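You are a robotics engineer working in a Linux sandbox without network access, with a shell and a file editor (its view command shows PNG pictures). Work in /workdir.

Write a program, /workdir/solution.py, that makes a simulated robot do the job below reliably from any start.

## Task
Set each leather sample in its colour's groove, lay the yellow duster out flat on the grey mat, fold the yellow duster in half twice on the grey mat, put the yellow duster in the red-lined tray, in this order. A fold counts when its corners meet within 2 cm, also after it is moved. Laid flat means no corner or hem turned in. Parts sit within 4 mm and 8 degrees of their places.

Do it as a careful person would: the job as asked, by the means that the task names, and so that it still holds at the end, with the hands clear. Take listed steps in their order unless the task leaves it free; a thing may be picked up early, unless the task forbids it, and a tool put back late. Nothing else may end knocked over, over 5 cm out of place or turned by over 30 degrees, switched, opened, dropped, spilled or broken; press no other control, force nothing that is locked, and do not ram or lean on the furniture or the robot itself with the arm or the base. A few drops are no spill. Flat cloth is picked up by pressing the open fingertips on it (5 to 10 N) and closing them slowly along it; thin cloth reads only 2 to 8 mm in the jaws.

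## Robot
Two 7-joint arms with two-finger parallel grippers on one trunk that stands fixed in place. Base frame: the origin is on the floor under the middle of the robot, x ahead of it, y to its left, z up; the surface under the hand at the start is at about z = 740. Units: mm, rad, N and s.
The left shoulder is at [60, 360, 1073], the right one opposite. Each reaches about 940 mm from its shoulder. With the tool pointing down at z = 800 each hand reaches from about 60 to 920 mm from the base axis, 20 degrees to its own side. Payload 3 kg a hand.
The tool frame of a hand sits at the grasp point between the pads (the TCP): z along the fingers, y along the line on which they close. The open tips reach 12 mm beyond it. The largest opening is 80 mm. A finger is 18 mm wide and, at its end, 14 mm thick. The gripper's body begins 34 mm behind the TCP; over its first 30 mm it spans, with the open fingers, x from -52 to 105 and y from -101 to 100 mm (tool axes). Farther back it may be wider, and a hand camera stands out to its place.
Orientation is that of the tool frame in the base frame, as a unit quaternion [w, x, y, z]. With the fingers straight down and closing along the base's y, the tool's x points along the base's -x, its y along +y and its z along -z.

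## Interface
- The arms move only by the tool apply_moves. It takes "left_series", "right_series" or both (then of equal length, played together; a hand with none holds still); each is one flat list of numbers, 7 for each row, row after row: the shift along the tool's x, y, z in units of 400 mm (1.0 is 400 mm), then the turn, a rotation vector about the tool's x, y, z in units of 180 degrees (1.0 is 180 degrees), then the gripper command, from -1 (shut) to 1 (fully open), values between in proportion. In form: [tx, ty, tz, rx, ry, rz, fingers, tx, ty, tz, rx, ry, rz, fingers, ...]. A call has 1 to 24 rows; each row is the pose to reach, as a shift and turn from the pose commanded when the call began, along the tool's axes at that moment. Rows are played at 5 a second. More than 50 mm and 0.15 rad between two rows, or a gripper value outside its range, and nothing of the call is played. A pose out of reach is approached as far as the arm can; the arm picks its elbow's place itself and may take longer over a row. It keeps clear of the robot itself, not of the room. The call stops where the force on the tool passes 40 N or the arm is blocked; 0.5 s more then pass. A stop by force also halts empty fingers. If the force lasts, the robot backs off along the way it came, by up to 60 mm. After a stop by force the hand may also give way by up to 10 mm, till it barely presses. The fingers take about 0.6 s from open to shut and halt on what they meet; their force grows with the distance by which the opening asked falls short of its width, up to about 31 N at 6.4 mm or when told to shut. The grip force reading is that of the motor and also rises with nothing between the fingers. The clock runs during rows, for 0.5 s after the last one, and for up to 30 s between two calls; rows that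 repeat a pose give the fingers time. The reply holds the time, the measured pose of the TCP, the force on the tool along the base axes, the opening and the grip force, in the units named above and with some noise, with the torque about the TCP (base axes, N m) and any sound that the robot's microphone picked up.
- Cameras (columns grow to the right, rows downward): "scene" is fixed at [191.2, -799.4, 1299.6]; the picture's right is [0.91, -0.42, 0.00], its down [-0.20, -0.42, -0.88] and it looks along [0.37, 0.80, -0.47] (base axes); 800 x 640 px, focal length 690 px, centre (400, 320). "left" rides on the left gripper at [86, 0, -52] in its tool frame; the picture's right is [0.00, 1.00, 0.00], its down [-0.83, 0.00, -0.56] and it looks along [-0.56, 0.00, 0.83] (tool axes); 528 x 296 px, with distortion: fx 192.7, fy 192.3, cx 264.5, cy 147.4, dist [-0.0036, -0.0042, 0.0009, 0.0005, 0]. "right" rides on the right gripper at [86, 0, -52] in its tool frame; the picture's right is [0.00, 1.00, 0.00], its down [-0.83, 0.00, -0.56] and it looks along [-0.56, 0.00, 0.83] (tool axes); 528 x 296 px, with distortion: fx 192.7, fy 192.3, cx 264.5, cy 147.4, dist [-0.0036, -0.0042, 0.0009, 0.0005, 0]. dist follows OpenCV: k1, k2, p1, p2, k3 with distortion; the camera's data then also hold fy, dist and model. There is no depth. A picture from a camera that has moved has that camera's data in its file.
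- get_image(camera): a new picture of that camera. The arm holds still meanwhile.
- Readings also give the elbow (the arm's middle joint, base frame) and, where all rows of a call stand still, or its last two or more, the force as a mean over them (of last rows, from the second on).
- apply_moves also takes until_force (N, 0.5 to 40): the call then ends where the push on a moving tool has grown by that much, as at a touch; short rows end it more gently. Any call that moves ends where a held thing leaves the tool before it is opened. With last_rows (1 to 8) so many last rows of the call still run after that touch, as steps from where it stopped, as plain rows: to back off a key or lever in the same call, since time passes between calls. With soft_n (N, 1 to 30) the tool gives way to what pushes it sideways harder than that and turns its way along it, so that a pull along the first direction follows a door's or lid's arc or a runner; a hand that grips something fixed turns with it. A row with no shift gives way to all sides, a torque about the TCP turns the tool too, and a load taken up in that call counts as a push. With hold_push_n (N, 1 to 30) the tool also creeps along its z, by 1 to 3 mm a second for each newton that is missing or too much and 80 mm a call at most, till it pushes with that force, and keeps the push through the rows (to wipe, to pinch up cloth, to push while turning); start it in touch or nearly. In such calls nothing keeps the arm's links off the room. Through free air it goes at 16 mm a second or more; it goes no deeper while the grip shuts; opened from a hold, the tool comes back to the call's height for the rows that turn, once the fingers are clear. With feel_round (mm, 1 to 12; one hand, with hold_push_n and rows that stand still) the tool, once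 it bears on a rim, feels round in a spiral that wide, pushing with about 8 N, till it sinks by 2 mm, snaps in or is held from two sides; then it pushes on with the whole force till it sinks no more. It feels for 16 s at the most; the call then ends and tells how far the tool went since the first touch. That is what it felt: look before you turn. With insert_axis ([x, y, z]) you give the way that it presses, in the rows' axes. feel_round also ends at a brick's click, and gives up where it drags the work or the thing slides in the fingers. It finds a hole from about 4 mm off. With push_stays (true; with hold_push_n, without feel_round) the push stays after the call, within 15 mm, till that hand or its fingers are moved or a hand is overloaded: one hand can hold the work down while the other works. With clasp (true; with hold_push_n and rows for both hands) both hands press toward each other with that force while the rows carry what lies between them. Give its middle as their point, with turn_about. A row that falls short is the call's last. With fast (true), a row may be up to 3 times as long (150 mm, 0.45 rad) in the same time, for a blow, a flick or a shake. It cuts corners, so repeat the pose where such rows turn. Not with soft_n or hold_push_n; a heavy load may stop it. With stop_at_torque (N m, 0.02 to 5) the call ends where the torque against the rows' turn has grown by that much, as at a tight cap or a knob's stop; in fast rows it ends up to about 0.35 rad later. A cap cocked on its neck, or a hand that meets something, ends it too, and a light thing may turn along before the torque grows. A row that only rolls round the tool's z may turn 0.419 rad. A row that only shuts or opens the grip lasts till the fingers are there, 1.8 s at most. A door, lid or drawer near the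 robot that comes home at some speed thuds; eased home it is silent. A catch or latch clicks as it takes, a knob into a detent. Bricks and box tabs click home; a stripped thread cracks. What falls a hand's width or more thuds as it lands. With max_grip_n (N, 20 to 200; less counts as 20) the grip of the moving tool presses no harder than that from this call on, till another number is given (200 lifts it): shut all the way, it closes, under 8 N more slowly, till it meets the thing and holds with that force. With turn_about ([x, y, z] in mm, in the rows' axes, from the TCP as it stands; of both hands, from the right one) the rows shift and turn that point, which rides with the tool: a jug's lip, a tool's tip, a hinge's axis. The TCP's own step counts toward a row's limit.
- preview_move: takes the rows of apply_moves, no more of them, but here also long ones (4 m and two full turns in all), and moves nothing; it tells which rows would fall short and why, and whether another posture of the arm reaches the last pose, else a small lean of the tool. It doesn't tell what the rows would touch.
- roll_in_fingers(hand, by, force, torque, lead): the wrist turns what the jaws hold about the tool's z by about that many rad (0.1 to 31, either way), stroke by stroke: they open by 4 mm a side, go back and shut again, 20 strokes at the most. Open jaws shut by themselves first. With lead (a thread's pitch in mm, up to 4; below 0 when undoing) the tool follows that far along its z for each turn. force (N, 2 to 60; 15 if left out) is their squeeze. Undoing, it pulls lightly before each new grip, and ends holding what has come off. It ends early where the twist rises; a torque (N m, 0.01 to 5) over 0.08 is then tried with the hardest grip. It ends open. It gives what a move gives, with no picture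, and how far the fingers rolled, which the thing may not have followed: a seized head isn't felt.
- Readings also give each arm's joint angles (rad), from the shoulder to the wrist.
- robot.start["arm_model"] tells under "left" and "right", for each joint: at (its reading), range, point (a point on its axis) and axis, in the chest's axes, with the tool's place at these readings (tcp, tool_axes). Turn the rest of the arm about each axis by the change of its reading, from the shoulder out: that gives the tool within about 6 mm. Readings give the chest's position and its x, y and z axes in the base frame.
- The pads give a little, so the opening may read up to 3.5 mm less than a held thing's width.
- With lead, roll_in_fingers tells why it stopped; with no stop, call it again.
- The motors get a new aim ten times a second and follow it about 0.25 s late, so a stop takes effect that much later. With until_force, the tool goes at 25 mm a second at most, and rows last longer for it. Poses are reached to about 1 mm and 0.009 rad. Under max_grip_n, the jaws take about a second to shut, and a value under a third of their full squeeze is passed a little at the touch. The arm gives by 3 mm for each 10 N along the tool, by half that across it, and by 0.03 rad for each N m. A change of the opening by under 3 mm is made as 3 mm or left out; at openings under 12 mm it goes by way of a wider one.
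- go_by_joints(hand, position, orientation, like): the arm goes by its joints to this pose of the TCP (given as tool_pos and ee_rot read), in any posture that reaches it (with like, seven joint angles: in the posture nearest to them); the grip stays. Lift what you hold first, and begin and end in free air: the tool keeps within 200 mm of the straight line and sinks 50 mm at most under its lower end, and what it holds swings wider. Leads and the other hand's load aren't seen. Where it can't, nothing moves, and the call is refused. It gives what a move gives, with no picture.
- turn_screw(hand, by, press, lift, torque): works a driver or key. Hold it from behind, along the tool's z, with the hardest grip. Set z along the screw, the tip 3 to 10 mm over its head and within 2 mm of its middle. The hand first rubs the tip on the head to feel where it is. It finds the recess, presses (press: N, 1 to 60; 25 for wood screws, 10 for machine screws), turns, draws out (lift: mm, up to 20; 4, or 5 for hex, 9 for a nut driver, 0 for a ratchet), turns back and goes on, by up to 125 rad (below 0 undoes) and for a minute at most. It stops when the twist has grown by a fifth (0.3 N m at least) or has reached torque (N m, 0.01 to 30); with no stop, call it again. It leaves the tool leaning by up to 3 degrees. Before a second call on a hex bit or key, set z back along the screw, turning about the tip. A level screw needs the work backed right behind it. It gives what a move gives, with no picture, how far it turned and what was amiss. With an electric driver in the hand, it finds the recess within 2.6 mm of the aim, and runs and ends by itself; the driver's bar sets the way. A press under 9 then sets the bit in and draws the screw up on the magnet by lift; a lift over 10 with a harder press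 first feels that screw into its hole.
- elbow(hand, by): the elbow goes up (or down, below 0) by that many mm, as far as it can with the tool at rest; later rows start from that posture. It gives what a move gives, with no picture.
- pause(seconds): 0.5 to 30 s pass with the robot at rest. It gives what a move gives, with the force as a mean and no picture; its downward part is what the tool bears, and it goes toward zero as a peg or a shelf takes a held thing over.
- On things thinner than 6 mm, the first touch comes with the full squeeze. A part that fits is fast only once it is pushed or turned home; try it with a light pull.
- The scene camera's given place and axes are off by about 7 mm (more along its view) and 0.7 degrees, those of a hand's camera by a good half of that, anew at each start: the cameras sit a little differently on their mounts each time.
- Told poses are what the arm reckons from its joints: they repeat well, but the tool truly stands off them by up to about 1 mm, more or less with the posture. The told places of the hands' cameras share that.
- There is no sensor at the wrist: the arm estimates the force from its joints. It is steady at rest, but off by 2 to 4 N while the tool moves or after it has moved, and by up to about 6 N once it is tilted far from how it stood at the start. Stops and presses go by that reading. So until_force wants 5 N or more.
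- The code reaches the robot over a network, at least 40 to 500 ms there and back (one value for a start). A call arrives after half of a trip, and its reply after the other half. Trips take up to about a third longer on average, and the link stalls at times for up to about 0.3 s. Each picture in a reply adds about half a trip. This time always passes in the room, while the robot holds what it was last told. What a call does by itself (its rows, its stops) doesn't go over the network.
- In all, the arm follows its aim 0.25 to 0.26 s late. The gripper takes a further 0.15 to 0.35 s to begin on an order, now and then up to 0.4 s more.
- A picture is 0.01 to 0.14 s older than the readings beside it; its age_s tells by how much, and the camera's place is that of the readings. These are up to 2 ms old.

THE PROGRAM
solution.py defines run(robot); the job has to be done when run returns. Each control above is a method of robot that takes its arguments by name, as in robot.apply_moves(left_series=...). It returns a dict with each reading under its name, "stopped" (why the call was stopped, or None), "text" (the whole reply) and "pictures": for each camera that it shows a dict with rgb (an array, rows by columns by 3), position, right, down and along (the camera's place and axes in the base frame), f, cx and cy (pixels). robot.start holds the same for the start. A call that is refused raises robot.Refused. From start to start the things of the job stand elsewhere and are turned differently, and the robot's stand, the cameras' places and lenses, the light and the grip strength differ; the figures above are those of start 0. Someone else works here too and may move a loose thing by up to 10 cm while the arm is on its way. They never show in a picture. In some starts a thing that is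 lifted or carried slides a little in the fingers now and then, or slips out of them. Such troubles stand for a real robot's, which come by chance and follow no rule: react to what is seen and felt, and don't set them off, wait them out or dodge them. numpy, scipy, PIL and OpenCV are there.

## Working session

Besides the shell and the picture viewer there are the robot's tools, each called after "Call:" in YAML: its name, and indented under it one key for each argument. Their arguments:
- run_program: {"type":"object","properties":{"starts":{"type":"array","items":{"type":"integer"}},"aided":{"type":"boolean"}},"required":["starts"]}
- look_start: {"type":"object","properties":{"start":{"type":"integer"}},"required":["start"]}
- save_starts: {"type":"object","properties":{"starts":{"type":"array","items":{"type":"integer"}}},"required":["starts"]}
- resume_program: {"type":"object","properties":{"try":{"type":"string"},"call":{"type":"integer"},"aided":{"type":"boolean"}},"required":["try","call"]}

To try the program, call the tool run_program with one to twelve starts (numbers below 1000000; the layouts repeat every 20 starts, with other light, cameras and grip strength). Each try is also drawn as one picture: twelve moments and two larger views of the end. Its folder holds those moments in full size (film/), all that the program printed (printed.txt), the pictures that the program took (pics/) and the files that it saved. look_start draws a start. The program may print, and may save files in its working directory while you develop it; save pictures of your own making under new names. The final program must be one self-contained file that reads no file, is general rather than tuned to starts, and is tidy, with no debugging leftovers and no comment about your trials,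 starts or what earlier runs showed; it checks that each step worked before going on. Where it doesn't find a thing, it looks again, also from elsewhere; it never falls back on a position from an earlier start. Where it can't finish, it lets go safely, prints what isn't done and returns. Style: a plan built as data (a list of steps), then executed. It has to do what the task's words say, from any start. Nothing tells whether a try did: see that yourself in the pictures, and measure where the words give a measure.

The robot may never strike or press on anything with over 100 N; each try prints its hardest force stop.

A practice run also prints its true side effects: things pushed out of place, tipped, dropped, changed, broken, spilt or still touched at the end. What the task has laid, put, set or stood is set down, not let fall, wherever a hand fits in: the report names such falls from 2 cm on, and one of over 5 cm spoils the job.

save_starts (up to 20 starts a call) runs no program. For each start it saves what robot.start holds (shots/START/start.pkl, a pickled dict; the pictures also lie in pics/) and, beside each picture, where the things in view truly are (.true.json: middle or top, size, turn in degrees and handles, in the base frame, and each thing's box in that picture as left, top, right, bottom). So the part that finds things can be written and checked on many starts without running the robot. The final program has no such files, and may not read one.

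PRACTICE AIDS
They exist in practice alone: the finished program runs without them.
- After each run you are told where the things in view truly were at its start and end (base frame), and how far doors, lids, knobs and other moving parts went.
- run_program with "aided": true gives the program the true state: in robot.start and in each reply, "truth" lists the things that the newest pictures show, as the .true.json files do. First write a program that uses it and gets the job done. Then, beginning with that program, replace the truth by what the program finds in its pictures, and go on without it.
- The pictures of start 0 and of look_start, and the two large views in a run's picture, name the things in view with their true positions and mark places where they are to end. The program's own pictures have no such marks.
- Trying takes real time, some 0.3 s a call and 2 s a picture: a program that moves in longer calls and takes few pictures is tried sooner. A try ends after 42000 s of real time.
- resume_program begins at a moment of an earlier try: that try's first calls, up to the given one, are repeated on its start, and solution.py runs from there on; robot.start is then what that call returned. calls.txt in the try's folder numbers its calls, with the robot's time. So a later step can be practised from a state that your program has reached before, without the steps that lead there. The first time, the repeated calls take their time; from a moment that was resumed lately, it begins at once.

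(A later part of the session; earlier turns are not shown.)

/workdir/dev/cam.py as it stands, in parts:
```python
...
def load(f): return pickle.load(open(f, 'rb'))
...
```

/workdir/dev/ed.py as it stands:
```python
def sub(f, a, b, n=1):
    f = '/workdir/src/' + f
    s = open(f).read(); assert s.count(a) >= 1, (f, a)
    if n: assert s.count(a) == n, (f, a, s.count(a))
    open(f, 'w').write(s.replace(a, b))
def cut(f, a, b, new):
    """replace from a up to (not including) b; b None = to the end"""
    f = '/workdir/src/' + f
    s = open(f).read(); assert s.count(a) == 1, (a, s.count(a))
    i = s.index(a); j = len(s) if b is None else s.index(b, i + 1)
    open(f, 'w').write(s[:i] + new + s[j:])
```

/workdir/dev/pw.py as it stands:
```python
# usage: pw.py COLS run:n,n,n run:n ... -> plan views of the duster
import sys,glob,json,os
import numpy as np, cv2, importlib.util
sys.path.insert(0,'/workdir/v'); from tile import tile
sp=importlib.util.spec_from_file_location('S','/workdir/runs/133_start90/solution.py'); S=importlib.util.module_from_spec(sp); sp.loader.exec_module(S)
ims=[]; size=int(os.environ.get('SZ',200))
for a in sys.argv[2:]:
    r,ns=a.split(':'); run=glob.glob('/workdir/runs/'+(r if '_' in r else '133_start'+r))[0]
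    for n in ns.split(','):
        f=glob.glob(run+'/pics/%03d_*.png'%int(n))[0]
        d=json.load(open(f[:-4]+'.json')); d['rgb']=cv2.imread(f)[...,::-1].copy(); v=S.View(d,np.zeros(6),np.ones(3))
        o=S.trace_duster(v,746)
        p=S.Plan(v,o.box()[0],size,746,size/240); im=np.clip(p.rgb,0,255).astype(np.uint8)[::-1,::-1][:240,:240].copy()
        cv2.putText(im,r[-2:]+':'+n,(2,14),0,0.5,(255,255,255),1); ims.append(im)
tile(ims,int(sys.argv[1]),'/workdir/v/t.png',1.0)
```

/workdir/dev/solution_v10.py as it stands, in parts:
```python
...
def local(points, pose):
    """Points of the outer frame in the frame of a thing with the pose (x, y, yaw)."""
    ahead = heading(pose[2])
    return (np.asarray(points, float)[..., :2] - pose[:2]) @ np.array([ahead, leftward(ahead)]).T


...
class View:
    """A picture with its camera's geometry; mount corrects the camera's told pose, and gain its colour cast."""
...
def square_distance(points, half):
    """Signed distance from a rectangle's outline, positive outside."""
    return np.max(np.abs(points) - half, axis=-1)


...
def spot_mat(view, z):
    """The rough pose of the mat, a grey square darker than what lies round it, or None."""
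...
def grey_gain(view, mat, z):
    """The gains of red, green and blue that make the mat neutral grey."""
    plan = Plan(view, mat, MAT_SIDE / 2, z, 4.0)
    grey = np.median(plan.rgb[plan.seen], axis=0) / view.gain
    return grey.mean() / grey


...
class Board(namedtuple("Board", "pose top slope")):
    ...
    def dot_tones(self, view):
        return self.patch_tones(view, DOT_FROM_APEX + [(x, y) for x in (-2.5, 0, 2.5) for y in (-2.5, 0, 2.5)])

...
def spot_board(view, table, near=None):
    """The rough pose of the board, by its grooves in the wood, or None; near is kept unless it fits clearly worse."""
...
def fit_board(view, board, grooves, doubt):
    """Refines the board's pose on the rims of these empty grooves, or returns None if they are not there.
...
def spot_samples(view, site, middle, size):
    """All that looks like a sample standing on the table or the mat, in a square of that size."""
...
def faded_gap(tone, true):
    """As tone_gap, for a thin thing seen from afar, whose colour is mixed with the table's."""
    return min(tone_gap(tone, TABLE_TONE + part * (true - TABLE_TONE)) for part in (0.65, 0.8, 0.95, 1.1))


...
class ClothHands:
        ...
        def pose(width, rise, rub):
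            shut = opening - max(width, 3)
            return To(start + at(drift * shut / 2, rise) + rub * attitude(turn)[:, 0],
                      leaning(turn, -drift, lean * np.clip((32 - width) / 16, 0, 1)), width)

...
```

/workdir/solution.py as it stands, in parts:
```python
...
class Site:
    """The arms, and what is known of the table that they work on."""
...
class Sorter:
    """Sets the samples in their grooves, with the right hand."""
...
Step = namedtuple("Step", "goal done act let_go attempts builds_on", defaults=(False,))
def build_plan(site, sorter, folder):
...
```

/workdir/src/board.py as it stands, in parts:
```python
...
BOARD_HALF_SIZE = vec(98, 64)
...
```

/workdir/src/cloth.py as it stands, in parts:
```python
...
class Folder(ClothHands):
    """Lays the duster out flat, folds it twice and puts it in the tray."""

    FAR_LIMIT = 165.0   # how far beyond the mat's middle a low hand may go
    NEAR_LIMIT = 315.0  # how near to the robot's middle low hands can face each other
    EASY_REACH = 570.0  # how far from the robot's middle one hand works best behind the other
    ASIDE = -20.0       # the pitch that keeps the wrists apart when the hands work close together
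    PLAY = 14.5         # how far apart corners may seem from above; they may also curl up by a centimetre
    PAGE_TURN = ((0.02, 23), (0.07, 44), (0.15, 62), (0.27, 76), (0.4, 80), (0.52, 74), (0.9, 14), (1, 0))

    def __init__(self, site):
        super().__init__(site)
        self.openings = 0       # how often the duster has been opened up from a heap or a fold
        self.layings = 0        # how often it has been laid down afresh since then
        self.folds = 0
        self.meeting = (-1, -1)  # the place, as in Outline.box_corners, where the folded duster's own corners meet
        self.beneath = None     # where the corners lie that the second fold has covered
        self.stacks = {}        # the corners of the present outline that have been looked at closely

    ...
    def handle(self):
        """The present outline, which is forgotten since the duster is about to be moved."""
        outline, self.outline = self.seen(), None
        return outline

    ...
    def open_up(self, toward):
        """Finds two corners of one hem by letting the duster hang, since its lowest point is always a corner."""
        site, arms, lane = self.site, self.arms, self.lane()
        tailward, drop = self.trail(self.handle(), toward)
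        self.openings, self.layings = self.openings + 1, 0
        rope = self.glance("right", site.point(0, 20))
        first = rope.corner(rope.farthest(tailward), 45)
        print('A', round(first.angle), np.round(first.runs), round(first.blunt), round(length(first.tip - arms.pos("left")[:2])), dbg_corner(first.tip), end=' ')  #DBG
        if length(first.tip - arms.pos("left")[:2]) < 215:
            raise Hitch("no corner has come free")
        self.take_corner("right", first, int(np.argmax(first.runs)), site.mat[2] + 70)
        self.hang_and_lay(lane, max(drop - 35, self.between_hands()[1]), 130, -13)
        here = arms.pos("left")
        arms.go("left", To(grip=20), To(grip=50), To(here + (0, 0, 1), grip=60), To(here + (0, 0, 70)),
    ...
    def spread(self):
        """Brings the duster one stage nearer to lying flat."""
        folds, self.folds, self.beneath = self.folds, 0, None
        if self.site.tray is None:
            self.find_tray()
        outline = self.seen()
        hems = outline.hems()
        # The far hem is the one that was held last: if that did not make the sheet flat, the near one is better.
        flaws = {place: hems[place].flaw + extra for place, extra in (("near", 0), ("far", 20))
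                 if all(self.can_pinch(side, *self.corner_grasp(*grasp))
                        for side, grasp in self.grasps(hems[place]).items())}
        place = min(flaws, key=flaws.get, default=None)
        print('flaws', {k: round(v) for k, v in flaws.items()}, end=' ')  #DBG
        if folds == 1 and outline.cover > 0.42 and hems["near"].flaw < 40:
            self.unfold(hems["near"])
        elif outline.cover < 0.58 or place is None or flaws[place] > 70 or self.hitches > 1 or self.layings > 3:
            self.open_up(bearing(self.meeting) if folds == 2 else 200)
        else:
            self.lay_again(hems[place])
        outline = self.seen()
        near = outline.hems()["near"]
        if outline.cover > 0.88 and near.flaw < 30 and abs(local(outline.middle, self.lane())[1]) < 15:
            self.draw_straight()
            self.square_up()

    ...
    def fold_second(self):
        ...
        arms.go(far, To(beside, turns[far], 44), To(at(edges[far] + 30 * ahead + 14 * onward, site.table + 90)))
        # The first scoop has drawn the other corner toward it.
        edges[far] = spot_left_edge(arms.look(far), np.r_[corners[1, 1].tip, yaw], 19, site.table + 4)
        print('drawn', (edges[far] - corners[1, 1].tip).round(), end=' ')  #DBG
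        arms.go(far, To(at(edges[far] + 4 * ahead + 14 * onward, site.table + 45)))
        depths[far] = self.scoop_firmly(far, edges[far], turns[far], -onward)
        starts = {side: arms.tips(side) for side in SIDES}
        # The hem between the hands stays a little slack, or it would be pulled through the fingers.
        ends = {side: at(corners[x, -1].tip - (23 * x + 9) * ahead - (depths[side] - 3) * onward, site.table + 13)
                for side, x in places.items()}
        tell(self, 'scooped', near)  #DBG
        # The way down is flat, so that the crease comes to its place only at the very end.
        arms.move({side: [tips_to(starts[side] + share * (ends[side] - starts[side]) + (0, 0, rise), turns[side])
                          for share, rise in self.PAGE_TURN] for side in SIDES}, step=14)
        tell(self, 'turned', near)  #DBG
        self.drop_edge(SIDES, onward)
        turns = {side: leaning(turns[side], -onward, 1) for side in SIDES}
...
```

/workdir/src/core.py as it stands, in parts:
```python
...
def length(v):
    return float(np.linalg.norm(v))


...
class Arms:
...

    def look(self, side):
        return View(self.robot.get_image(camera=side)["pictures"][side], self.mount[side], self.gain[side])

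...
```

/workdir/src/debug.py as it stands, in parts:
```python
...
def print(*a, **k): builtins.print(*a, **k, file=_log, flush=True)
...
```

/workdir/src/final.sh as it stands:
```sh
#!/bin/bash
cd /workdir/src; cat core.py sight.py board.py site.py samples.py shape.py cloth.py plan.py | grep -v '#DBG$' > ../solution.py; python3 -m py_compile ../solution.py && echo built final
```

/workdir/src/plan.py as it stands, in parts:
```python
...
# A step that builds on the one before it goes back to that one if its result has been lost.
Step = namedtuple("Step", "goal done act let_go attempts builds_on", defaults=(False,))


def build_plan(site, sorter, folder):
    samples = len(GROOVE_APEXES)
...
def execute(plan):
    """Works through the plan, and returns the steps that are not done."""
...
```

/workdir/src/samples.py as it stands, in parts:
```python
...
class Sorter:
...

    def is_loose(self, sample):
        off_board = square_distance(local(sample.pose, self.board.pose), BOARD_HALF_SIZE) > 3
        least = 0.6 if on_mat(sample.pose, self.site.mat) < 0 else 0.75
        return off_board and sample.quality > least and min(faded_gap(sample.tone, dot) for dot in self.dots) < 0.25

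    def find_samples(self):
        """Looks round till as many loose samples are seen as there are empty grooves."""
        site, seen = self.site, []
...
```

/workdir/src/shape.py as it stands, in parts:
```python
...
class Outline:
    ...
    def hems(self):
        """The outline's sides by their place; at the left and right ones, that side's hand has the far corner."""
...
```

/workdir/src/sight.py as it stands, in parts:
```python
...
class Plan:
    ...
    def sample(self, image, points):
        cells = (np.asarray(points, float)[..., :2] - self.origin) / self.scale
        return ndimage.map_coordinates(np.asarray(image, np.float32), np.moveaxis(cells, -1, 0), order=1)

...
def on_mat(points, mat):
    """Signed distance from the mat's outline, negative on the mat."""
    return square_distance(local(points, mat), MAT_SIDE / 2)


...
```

```bash
cd /workdir && cat > dev/fp.py <<'E'
import sys,glob,json,os,pickle
import numpy as np, cv2, importlib.util, types
np.set_printoptions(precision=2,suppress=True,linewidth=200)
sp=importlib.util.spec_from_file_location('S','/workdir/dev/solution_v10.py'); S=importlib.util.module_from_spec(sp); sp.loader.exec_module(S)
def V(f,g=np.ones(3)):
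    d=json.load(open(f[:-4]+'.json')); d['rgb']=cv2.imread(f)[...,::-1].copy(); return S.View(d,np.zeros(6),g)
out=[]
for run in sorted(sum([glob.glob('/workdir/runs/'+a) for a in sys.argv[2:]],[])):
    fs=sorted(glob.glob(run+'/pics/*_right.png'),key=lambda f:int(os.path.basename(f).split('_')[0]))[:60]
    mat=S.spot_mat(V(fs[1]),742); g=S.grey_gain(V(fs[1]),mat,742)
    site=types.SimpleNamespace(table=740.,mat=mat,board=None); dots=None; k=0
    for f in fs[6:]:
        v=V(f,g)
        if dots is None:
            if 940<v.eye[2]<1000:
                b=S.spot_board(v,740); b=b and S.fit_board(v,b,list(range(7)),10)
                if b: dots=b.dot_tones(v); site.board=b.pose
            continue
        if 1075<v.eye[2]<1090 and k<3:
            k+=1
            for s in S.spot_samples(v,site,v.eye,640):
                gap=min(S.faded_gap(s.tone,d) for d in dots)
                if s.quality>0.75 and gap>0.22 and S.square_distance(S.local(s.pose,site.board),S.BOARD_HALF_SIZE)>3:
                    print(run[-3:],s.pose.round(),s.tone,'q%.2f gap%.2f'%(s.quality,gap))
E
time (python3 dev/fp.py 0 '137_*' & python3 dev/fp.py 1 '133_*'; wait)
python3 - <<'E'
import pickle,glob,numpy as np,importlib.util
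sp=importlib.util.spec_from_file_location('S','/workdir/dev/solution_v10.py'); S=importlib.util.module_from_spec(sp); sp.loader.exec_module(S)
np.set_printoptions(precision=2,suppress=True,linewidth=200)
for f in sorted(glob.glob('/workdir/dev/dots_*.pkl')):
    dots,raw,w,g,tones=pickle.load(open(f,'rb'))
    for t,q,m in tones:
        gp=[S.faded_gap(t,d) for d in dots]
        if min(gp)>0.2: print(f[-7:-4],t,dots[np.argmin(gp)],'q%.2f gap%.2f'%(q,min(gp)))
E
```

```text
104 [ 701. -375.  273.] [-0.36  0.38  0.14] q0.94 gap0.23
t86 [ 595. -336.  325.] [-0.82  0.4   0.14] q0.95 gap0.27
t92 [ 274. -149.  381.] [-0.2   0.19  0.41] q0.78 gap0.23
t60 [-1.06 -0.83 -0.35] [-0.67 -0.67 -0.27] q0.89 gap0.20
t61 [-1.51  1.    0.63] [-0.85  0.95  0.57] q0.89 gap0.30
t64 [-1.08 -0.8  -0.34] [-0.56 -0.56 -0.22] q0.91 gap0.32
t64 [-1.09 -0.82 -0.35] [-0.56 -0.56 -0.22] q0.95 gap0.33
t64 [-1.49 -0.69 -0.29] [-0.56 -0.56 -0.22] q0.88 gap0.45
t64 [-0.51  0.49  0.17] [-0.07  0.46  0.09] q0.96 gap0.23
t65 [-1.57 -0.71 -0.27] [-0.7  -0.61 -0.23] q0.94 gap0.41
t65 [-1.33 -0.69 -0.25] [-0.7  -0.61 -0.23] q0.86 gap0.29
t67 [-1.08 -0.75 -0.31] [-0.62 -0.58 -0.23] q0.93 gap0.24
t67 [-1.49  0.29  0.44] [-0.95  0.3   0.46] q0.87 gap0.25
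t67 [-1.43  0.32  0.47] [-0.95  0.3   0.46] q0.94 gap0.21
t98 [-1.2  -0.79 -0.33] [-0.74 -0.69 -0.29] q0.89 gap0.21
t98 [-1.13  0.36  0.75] [-0.67  0.35  0.72] q0.87 gap0.21
100 [-0.96  0.36  0.73] [-1.06  0.33  0.51] q0.92 gap0.21
104 [-1.56 -0.71 -0.31] [-0.49 -0.61 -0.26] q0.90 gap0.53
104 [-0.57  0.49  0.17] [-0.75  0.86  0.52] q0.86 gap0.25
104 [-0.38  0.47  0.11] [-0.11  0.25 -0.03] q0.98 gap0.29
104 [-0.36  0.46  0.12] [-0.11  0.25 -0.03] q0.98 gap0.28
104 [-0.33  0.46  0.11] [-0.11  0.25 -0.03] q0.97 gap0.27
104 [-0.37  0.46  0.12] [-0.11  0.25 -0.03] q0.98 gap0.29
105 [-1.41 -0.76 -0.29] [-0.69 -0.73 -0.3 ] q0.89 gap0.35
106 [-1.16 -0.82 -0.35] [-0.74 -0.64 -0.26] q0.88 gap0.23
real	1m26.867s
user	2m47.418s
sys	0m1.241s
```

```bash
cd /workdir/src && cp cloth.py cloth_v10.bak && cp plan.py plan_v10.bak && cp samples.py samples_v10.bak && PYTHONPATH=../dev python3 - <<'E'
from ed import *
sub('samples.py','''    def is_loose(self, sample):
        off_board = square_distance(local(sample.pose, self.board.pose), BOARD_HALF_SIZE) > 3
        least = 0.6 if on_mat(sample.pose, self.site.mat) < 0 else 0.75
        return off_board and sample.quality > least and min(faded_gap(sample.tone, dot) for dot in self.dots) < 0.25
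''','''    def is_loose(self, sample):
        """Whether a find is a sample off the board; where its colour is like no dot's, its shape has to fit well."""
        off_board = square_distance(local(sample.pose, self.board.pose), BOARD_HALF_SIZE) > 3
        familiar = min(faded_gap(sample.tone, dot) for dot in self.dots) < 0.25
        least = 0.6 if on_mat(sample.pose, self.site.mat) < 0 else 0.75
        return off_board and sample.quality > (least if familiar else 0.88)
''',1)
sub('cloth.py','''    PLAY = 14.5         # how far apart corners may seem from above; they may also curl up by a centimetre
''','''    PLAY = (14.5, 18)   # how far apart corners may seem from above, at first and at most; they may also curl up
''',1)
sub('cloth.py','''        self.folds = 0
        self.meeting''','''        self.unfoldings = 0     # how often a first fold has been undone since then
        self.folds = 0
        self.meeting''',1)
sub('cloth.py','''        self.openings, self.layings = self.openings + 1, 0
''','''        self.openings, self.layings, self.unfoldings = self.openings + 1, 0, 0
''',1)
sub('cloth.py','''        self.handle()
        self.layings = 0
''','''        self.handle()
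        self.layings, self.unfoldings = 0, self.unfoldings + 1
''',1)
sub('cloth.py','''        if folds == 1 and outline.cover > 0.42 and hems["near"].flaw < 40:
''','''        # Cloth that is folded the same way again tends to go wrong the same way, so it is soon opened up anew.
        if folds == 1 and self.unfoldings < 2 and outline.cover > 0.42 and hems["near"].flaw < 40:
''',1)
sub('cloth.py','(depths[side] - 3) * onward','(depths[side] - 1) * onward',1)
E
sed -n '/def lies_folded/,/def is_folded/p' cloth.py; cat plan.py | sed -n '/^def execute/,$p'
```

```text
    def lies_folded(self, folds):
        """Whether the duster has been folded that often, and no layer or corner stands out from the others."""
        if self.folds != folds:
            return False
        outline = self.seen()
        excess = outline.box()[1] - DUSTER_SIDE * vec(0.5, 1 / folds)
        if excess.min() < -6 or outline.cover * 2 ** folds < 0.9 or outline.dent() > 14 or outline.inner_edges() > 150:
            return False
        for place in [self.meeting] + [(-1, 1)] * (folds == 1):
            stack = self.stack(place)
            overhang = 0 if self.beneath is None else self.beneath - stack.tip + 2
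            print('o', np.round(overhang), end=' ')  #DBG
            # A top layer that ends short counts for more, since its corner also stays up on the others.
            if length(np.maximum(np.maximum(1.3 * excess, overhang), 1.25 * stack.setbacks)) > self.PLAY:
                return False
        return True

    def is_folded(self, folds):
def execute(plan):
    """Works through the plan, and returns the steps that are not done."""
    left, index = [step.attempts for step in plan], 0
    while index < len(plan):
        step = plan[index]
        try:
            if step.done():
                index += 1
                continue
            if left[index] and step.builds_on and not plan[index - 1].done():
                index -= 1
                continue
            if left[index]:
                print('\n>>', step.act.__name__, end=': ')  #DBG
                step.act()
        except Hitch as hitch:
            print(f"Could not {step.goal} yet: {hitch}")
            persist(step.let_go)
        if not left[index]:
            break
        left[index] -= 1
    return plan[index:]


def run(robot):
    site = Site(robot)
    undone = execute(build_plan(site, Sorter(site), Folder(site)))
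    persist(site.stand_back)
    for step in undone:
        print(f"Not done: {step.goal}")
    if not undone:
        print("The job is done.")
```

```bash
cd /workdir/src && PYTHONPATH=../dev python3 - <<'E'
from ed import *
sub('cloth.py','''        for place in [self.meeting] + [(-1, 1)] * (folds == 1):
            stack = self.stack(place)
''','''        play = np.interp(self.openings, (6, 14), self.PLAY)
        # The shade in a curled hem looks like a short layer, whereas a short fourth layer also stays up on the others.
        weight = 0.7 if folds == 1 else 1.25
        for place in [self.meeting] + [(-1, 1)] * (folds == 1):
            stack = self.stack(place)
''',1)
sub('cloth.py','''            # A top layer that ends short counts for more, since its corner also stays up on the others.
            if length(np.maximum(np.maximum(1.3 * excess, overhang), 1.25 * stack.setbacks)) > self.PLAY:
''','''            if length(np.maximum(np.maximum(1.3 * excess, overhang), weight * stack.setbacks)) > play:
''',1)
sub('plan.py','''def execute(plan):
''','''def execute(plan, clock):
''',1)
sub('plan.py','''        step = plan[index]
''','''        step = plan[index]
        if clock() > PATIENCE:
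            left = [min(attempts, 1) for attempts in left]
''',1)
sub('plan.py','''Sorter(site), Folder(site)))''','''Sorter(site), Folder(site)), site.arms.time)''',1)
sub('plan.py','''defaults=(False,))
''','''defaults=(False,))

PATIENCE = 7000.0   # seconds, after which each step gets only one more attempt
''',1)
sub('core.py','''    def look(self, side):
''','''    def time(self):
        return self.reading["time_s"]

    def look(self, side):
''',1)
E
./final.sh; awk 'length>120' ../solution.py; diff ../dev/solution_v10.py ../solution.py | head -90
cd /workdir; python3 - <<'E'
import pickle,glob
out=[]
for f in sorted(glob.glob('/workdir/dev/why_137*.pkl')):
    R=pickle.load(open(f,'rb')); ns=[]
    for i,r in enumerate(R):
        if r['cover']>0.4 and i+2<len(R) and R[i+1]['cover']<0.36 and R[i+1]['n']-r['n']<90:
            j=i+1; seq=[]
            while j<len(R) and R[j]['cover']<0.36 and R[j]['n']-r['n']<120: seq.append(R[j]); j+=1
            if not any(x['st'] for x in seq): ns.append(seq[-1]['n']); print(f[-7:-4],r['n'],[(x['n'],'%dx%d r%d d%.0f'%(*x['size'],x['r'],x['d'])) for x in seq])
    if ns: out.append('137_start%s:%s'%(f[-7:-4],','.join(map(str,ns))))
open('/tmp/args','w').write(' '.join(out))
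E
SZ=230 python3 dev/pw.py 5 $(cat /tmp/args)
```

```text
built final
222a223,225
>     def time(self):
>         return self.reading["time_s"]
> 
986a990
>         """Whether a find is a sample off the board; where its colour is like no dot's, its shape has to fit well."""
987a992
>         familiar = min(faded_gap(sample.tone, dot) for dot in self.dots) < 0.25
989c994
<         return off_board and sample.quality > least and min(faded_gap(sample.tone, dot) for dot in self.dots) < 0.25
---
>         return off_board and sample.quality > (least if familiar else 0.88)
1724c1729
<     PLAY = 14.5         # how far apart corners may seem from above; they may also curl up by a centimetre
---
>     PLAY = (14.5, 18)   # how far apart corners may seem from above, at first and at most; they may also curl up
1730a1736
>         self.unfoldings = 0     # how often a first fold has been undone since then
1800c1806
<         self.openings, self.layings = self.openings + 1, 0
---
>         self.openings, self.layings, self.unfoldings = self.openings + 1, 0, 0
1910c1916
<         self.layings = 0
---
>         self.layings, self.unfoldings = 0, self.unfoldings + 1
1929c1935,1936
<         if folds == 1 and outline.cover > 0.42 and hems["near"].flaw < 40:
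---
>         # Cloth that is folded the same way again tends to go wrong the same way, so it is soon opened up anew.
>         if folds == 1 and self.unfoldings < 2 and outline.cover > 0.42 and hems["near"].flaw < 40:
1962a1970,1972
>         play = np.interp(self.openings, (6, 14), self.PLAY)
>         # The shade in a curled hem looks like a short layer, whereas a short fourth layer also stays up on the others.
>         weight = 0.7 if folds == 1 else 1.25
1966,1967c1976
<             # A top layer that ends short counts for more, since its corner also stays up on the others.
<             if length(np.maximum(np.maximum(1.3 * excess, overhang), 1.25 * stack.setbacks)) > self.PLAY:
---
>             if length(np.maximum(np.maximum(1.3 * excess, overhang), weight * stack.setbacks)) > play:
2023c2032
<         ends = {side: at(corners[x, -1].tip - (23 * x + 9) * ahead - (depths[side] - 3) * onward, site.table + 13)
---
>         ends = {side: at(corners[x, -1].tip - (23 * x + 9) * ahead - (depths[side] - 1) * onward, site.table + 13)
2089a2099,2100
> PATIENCE = 7000.0   # seconds, after which each step gets only one more attempt
> 
2116c2127
< def execute(plan):
---
> def execute(plan, clock):
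2120a2132,2133
>         if clock() > PATIENCE:
>             left = [min(attempts, 1) for attempts in left]
2141c2154
<     undone = execute(build_plan(site, Sorter(site), Folder(site)))
---
>     undone = execute(build_plan(site, Sorter(site), Folder(site)), site.arms.time)
102 402 [(447, '155x157 r490 d6'), (468, '161x160 r148 d16'), (475, '162x161 r170 d16')]
102 580 [(619, '149x168 r324 d14'), (623, '149x169 r349 d14')]
103 628 [(688, '149x156 r601 d3'), (704, '161x162 r201 d22'), (711, '161x162 r185 d23')]
103 1158 [(1207, '152x148 r683 d11'), (1223, '172x164 r976 d18'), (1226, '171x164 r1106 d17')]
103 1330 [(1378, '152x151 r207 d6'), (1385, '151x151 r182 d6')]
106 990 [(1028, '156x157 r187 d7'), (1035, '158x158 r177 d7')]
107 1871 [(1921, '155x152 r684 d3'), (1937, '153x158 r189 d3'), (1944, '153x157 r204 d2')]
107 3545 [(3594, '153x157 r249 d5'), (3602, '153x156 r270 d5')]
107 6335 [(6373, '151x156 r794 d9'), (6389, '151x165 r494 d10'), (6396, '151x163 r513 d18')]
108 566 [(604, '154x158 r667 d4'), (621, '164x165 r152 d29'), (628, '164x165 r152 d28')]
108 1423 [(1461, '154x151 r934 d3'), (1477, '166x153 r951 d8'), (1484, '166x153 r937 d8')]
108 1668 [(1705, '175x154 r633 d32'), (1722, '171x154 r392 d25'), (1729, '171x155 r385 d25')]
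108 2106 [(2143, '153x160 r706 d11'), (2159, '154x166 r645 d12'), (2166, '154x166 r651 d12')]
108 2502 [(2541, '156x149 r1143 d3'), (2557, '156x151 r263 d4'), (2564, '155x151 r292 d5')]
```

View /workdir/v/t.png

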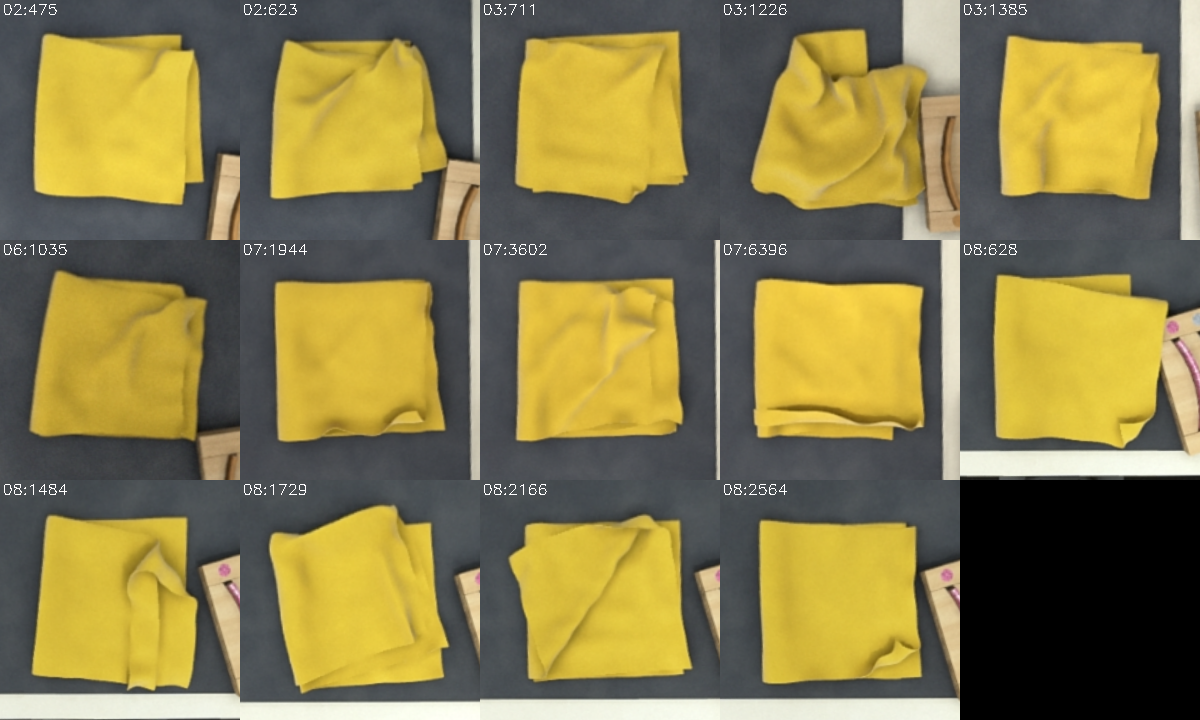

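```bash
cd /workdir/src && PYTHONPATH=../dev python3 - <<'E'
from ed import *
sub('cloth.py','''        # The shade in a curled hem looks like a short layer, whereas a short fourth layer also stays up on the others.
''','''        # A top layer that seems short counts for less after one fold, where it may be the shade in a curled hem,
        # and for more after two, where its corner also stays up on the other layers.
''',1)
E
./final.sh; awk 'length>120' ../solution.py; grep -c DBG ../solution.py; cd ..; python3 - <<'E'
import solution as S, pickle, glob
class R:
    start=pickle.load(open(sorted(glob.glob('shots/*/start.pkl'))[0],'rb'))
site=S.Site(R); print(site.arms.time(), len(S.build_plan(site,S.Sorter(site),S.Folder(site))))
t=[0]; log=[]
def act(n):
    def f(): t[0]+=1000; log.append(n); st[0]=n
    return f
st=[None]
plan=[S.Step('a',lambda:st[0]=='a',act('a'),None,50),S.Step('b',lambda:False,act('b'),None,50,True)]
print([s.goal for s in S.execute(plan,lambda:t[0])],log)
E
cp solution.py dev/solution_v11.py
```

```text
built final
0
0.0 15
['b'] ['a', 'b', 'a', 'b', 'a', 'b', 'a', 'b', 'a', 'b']
```

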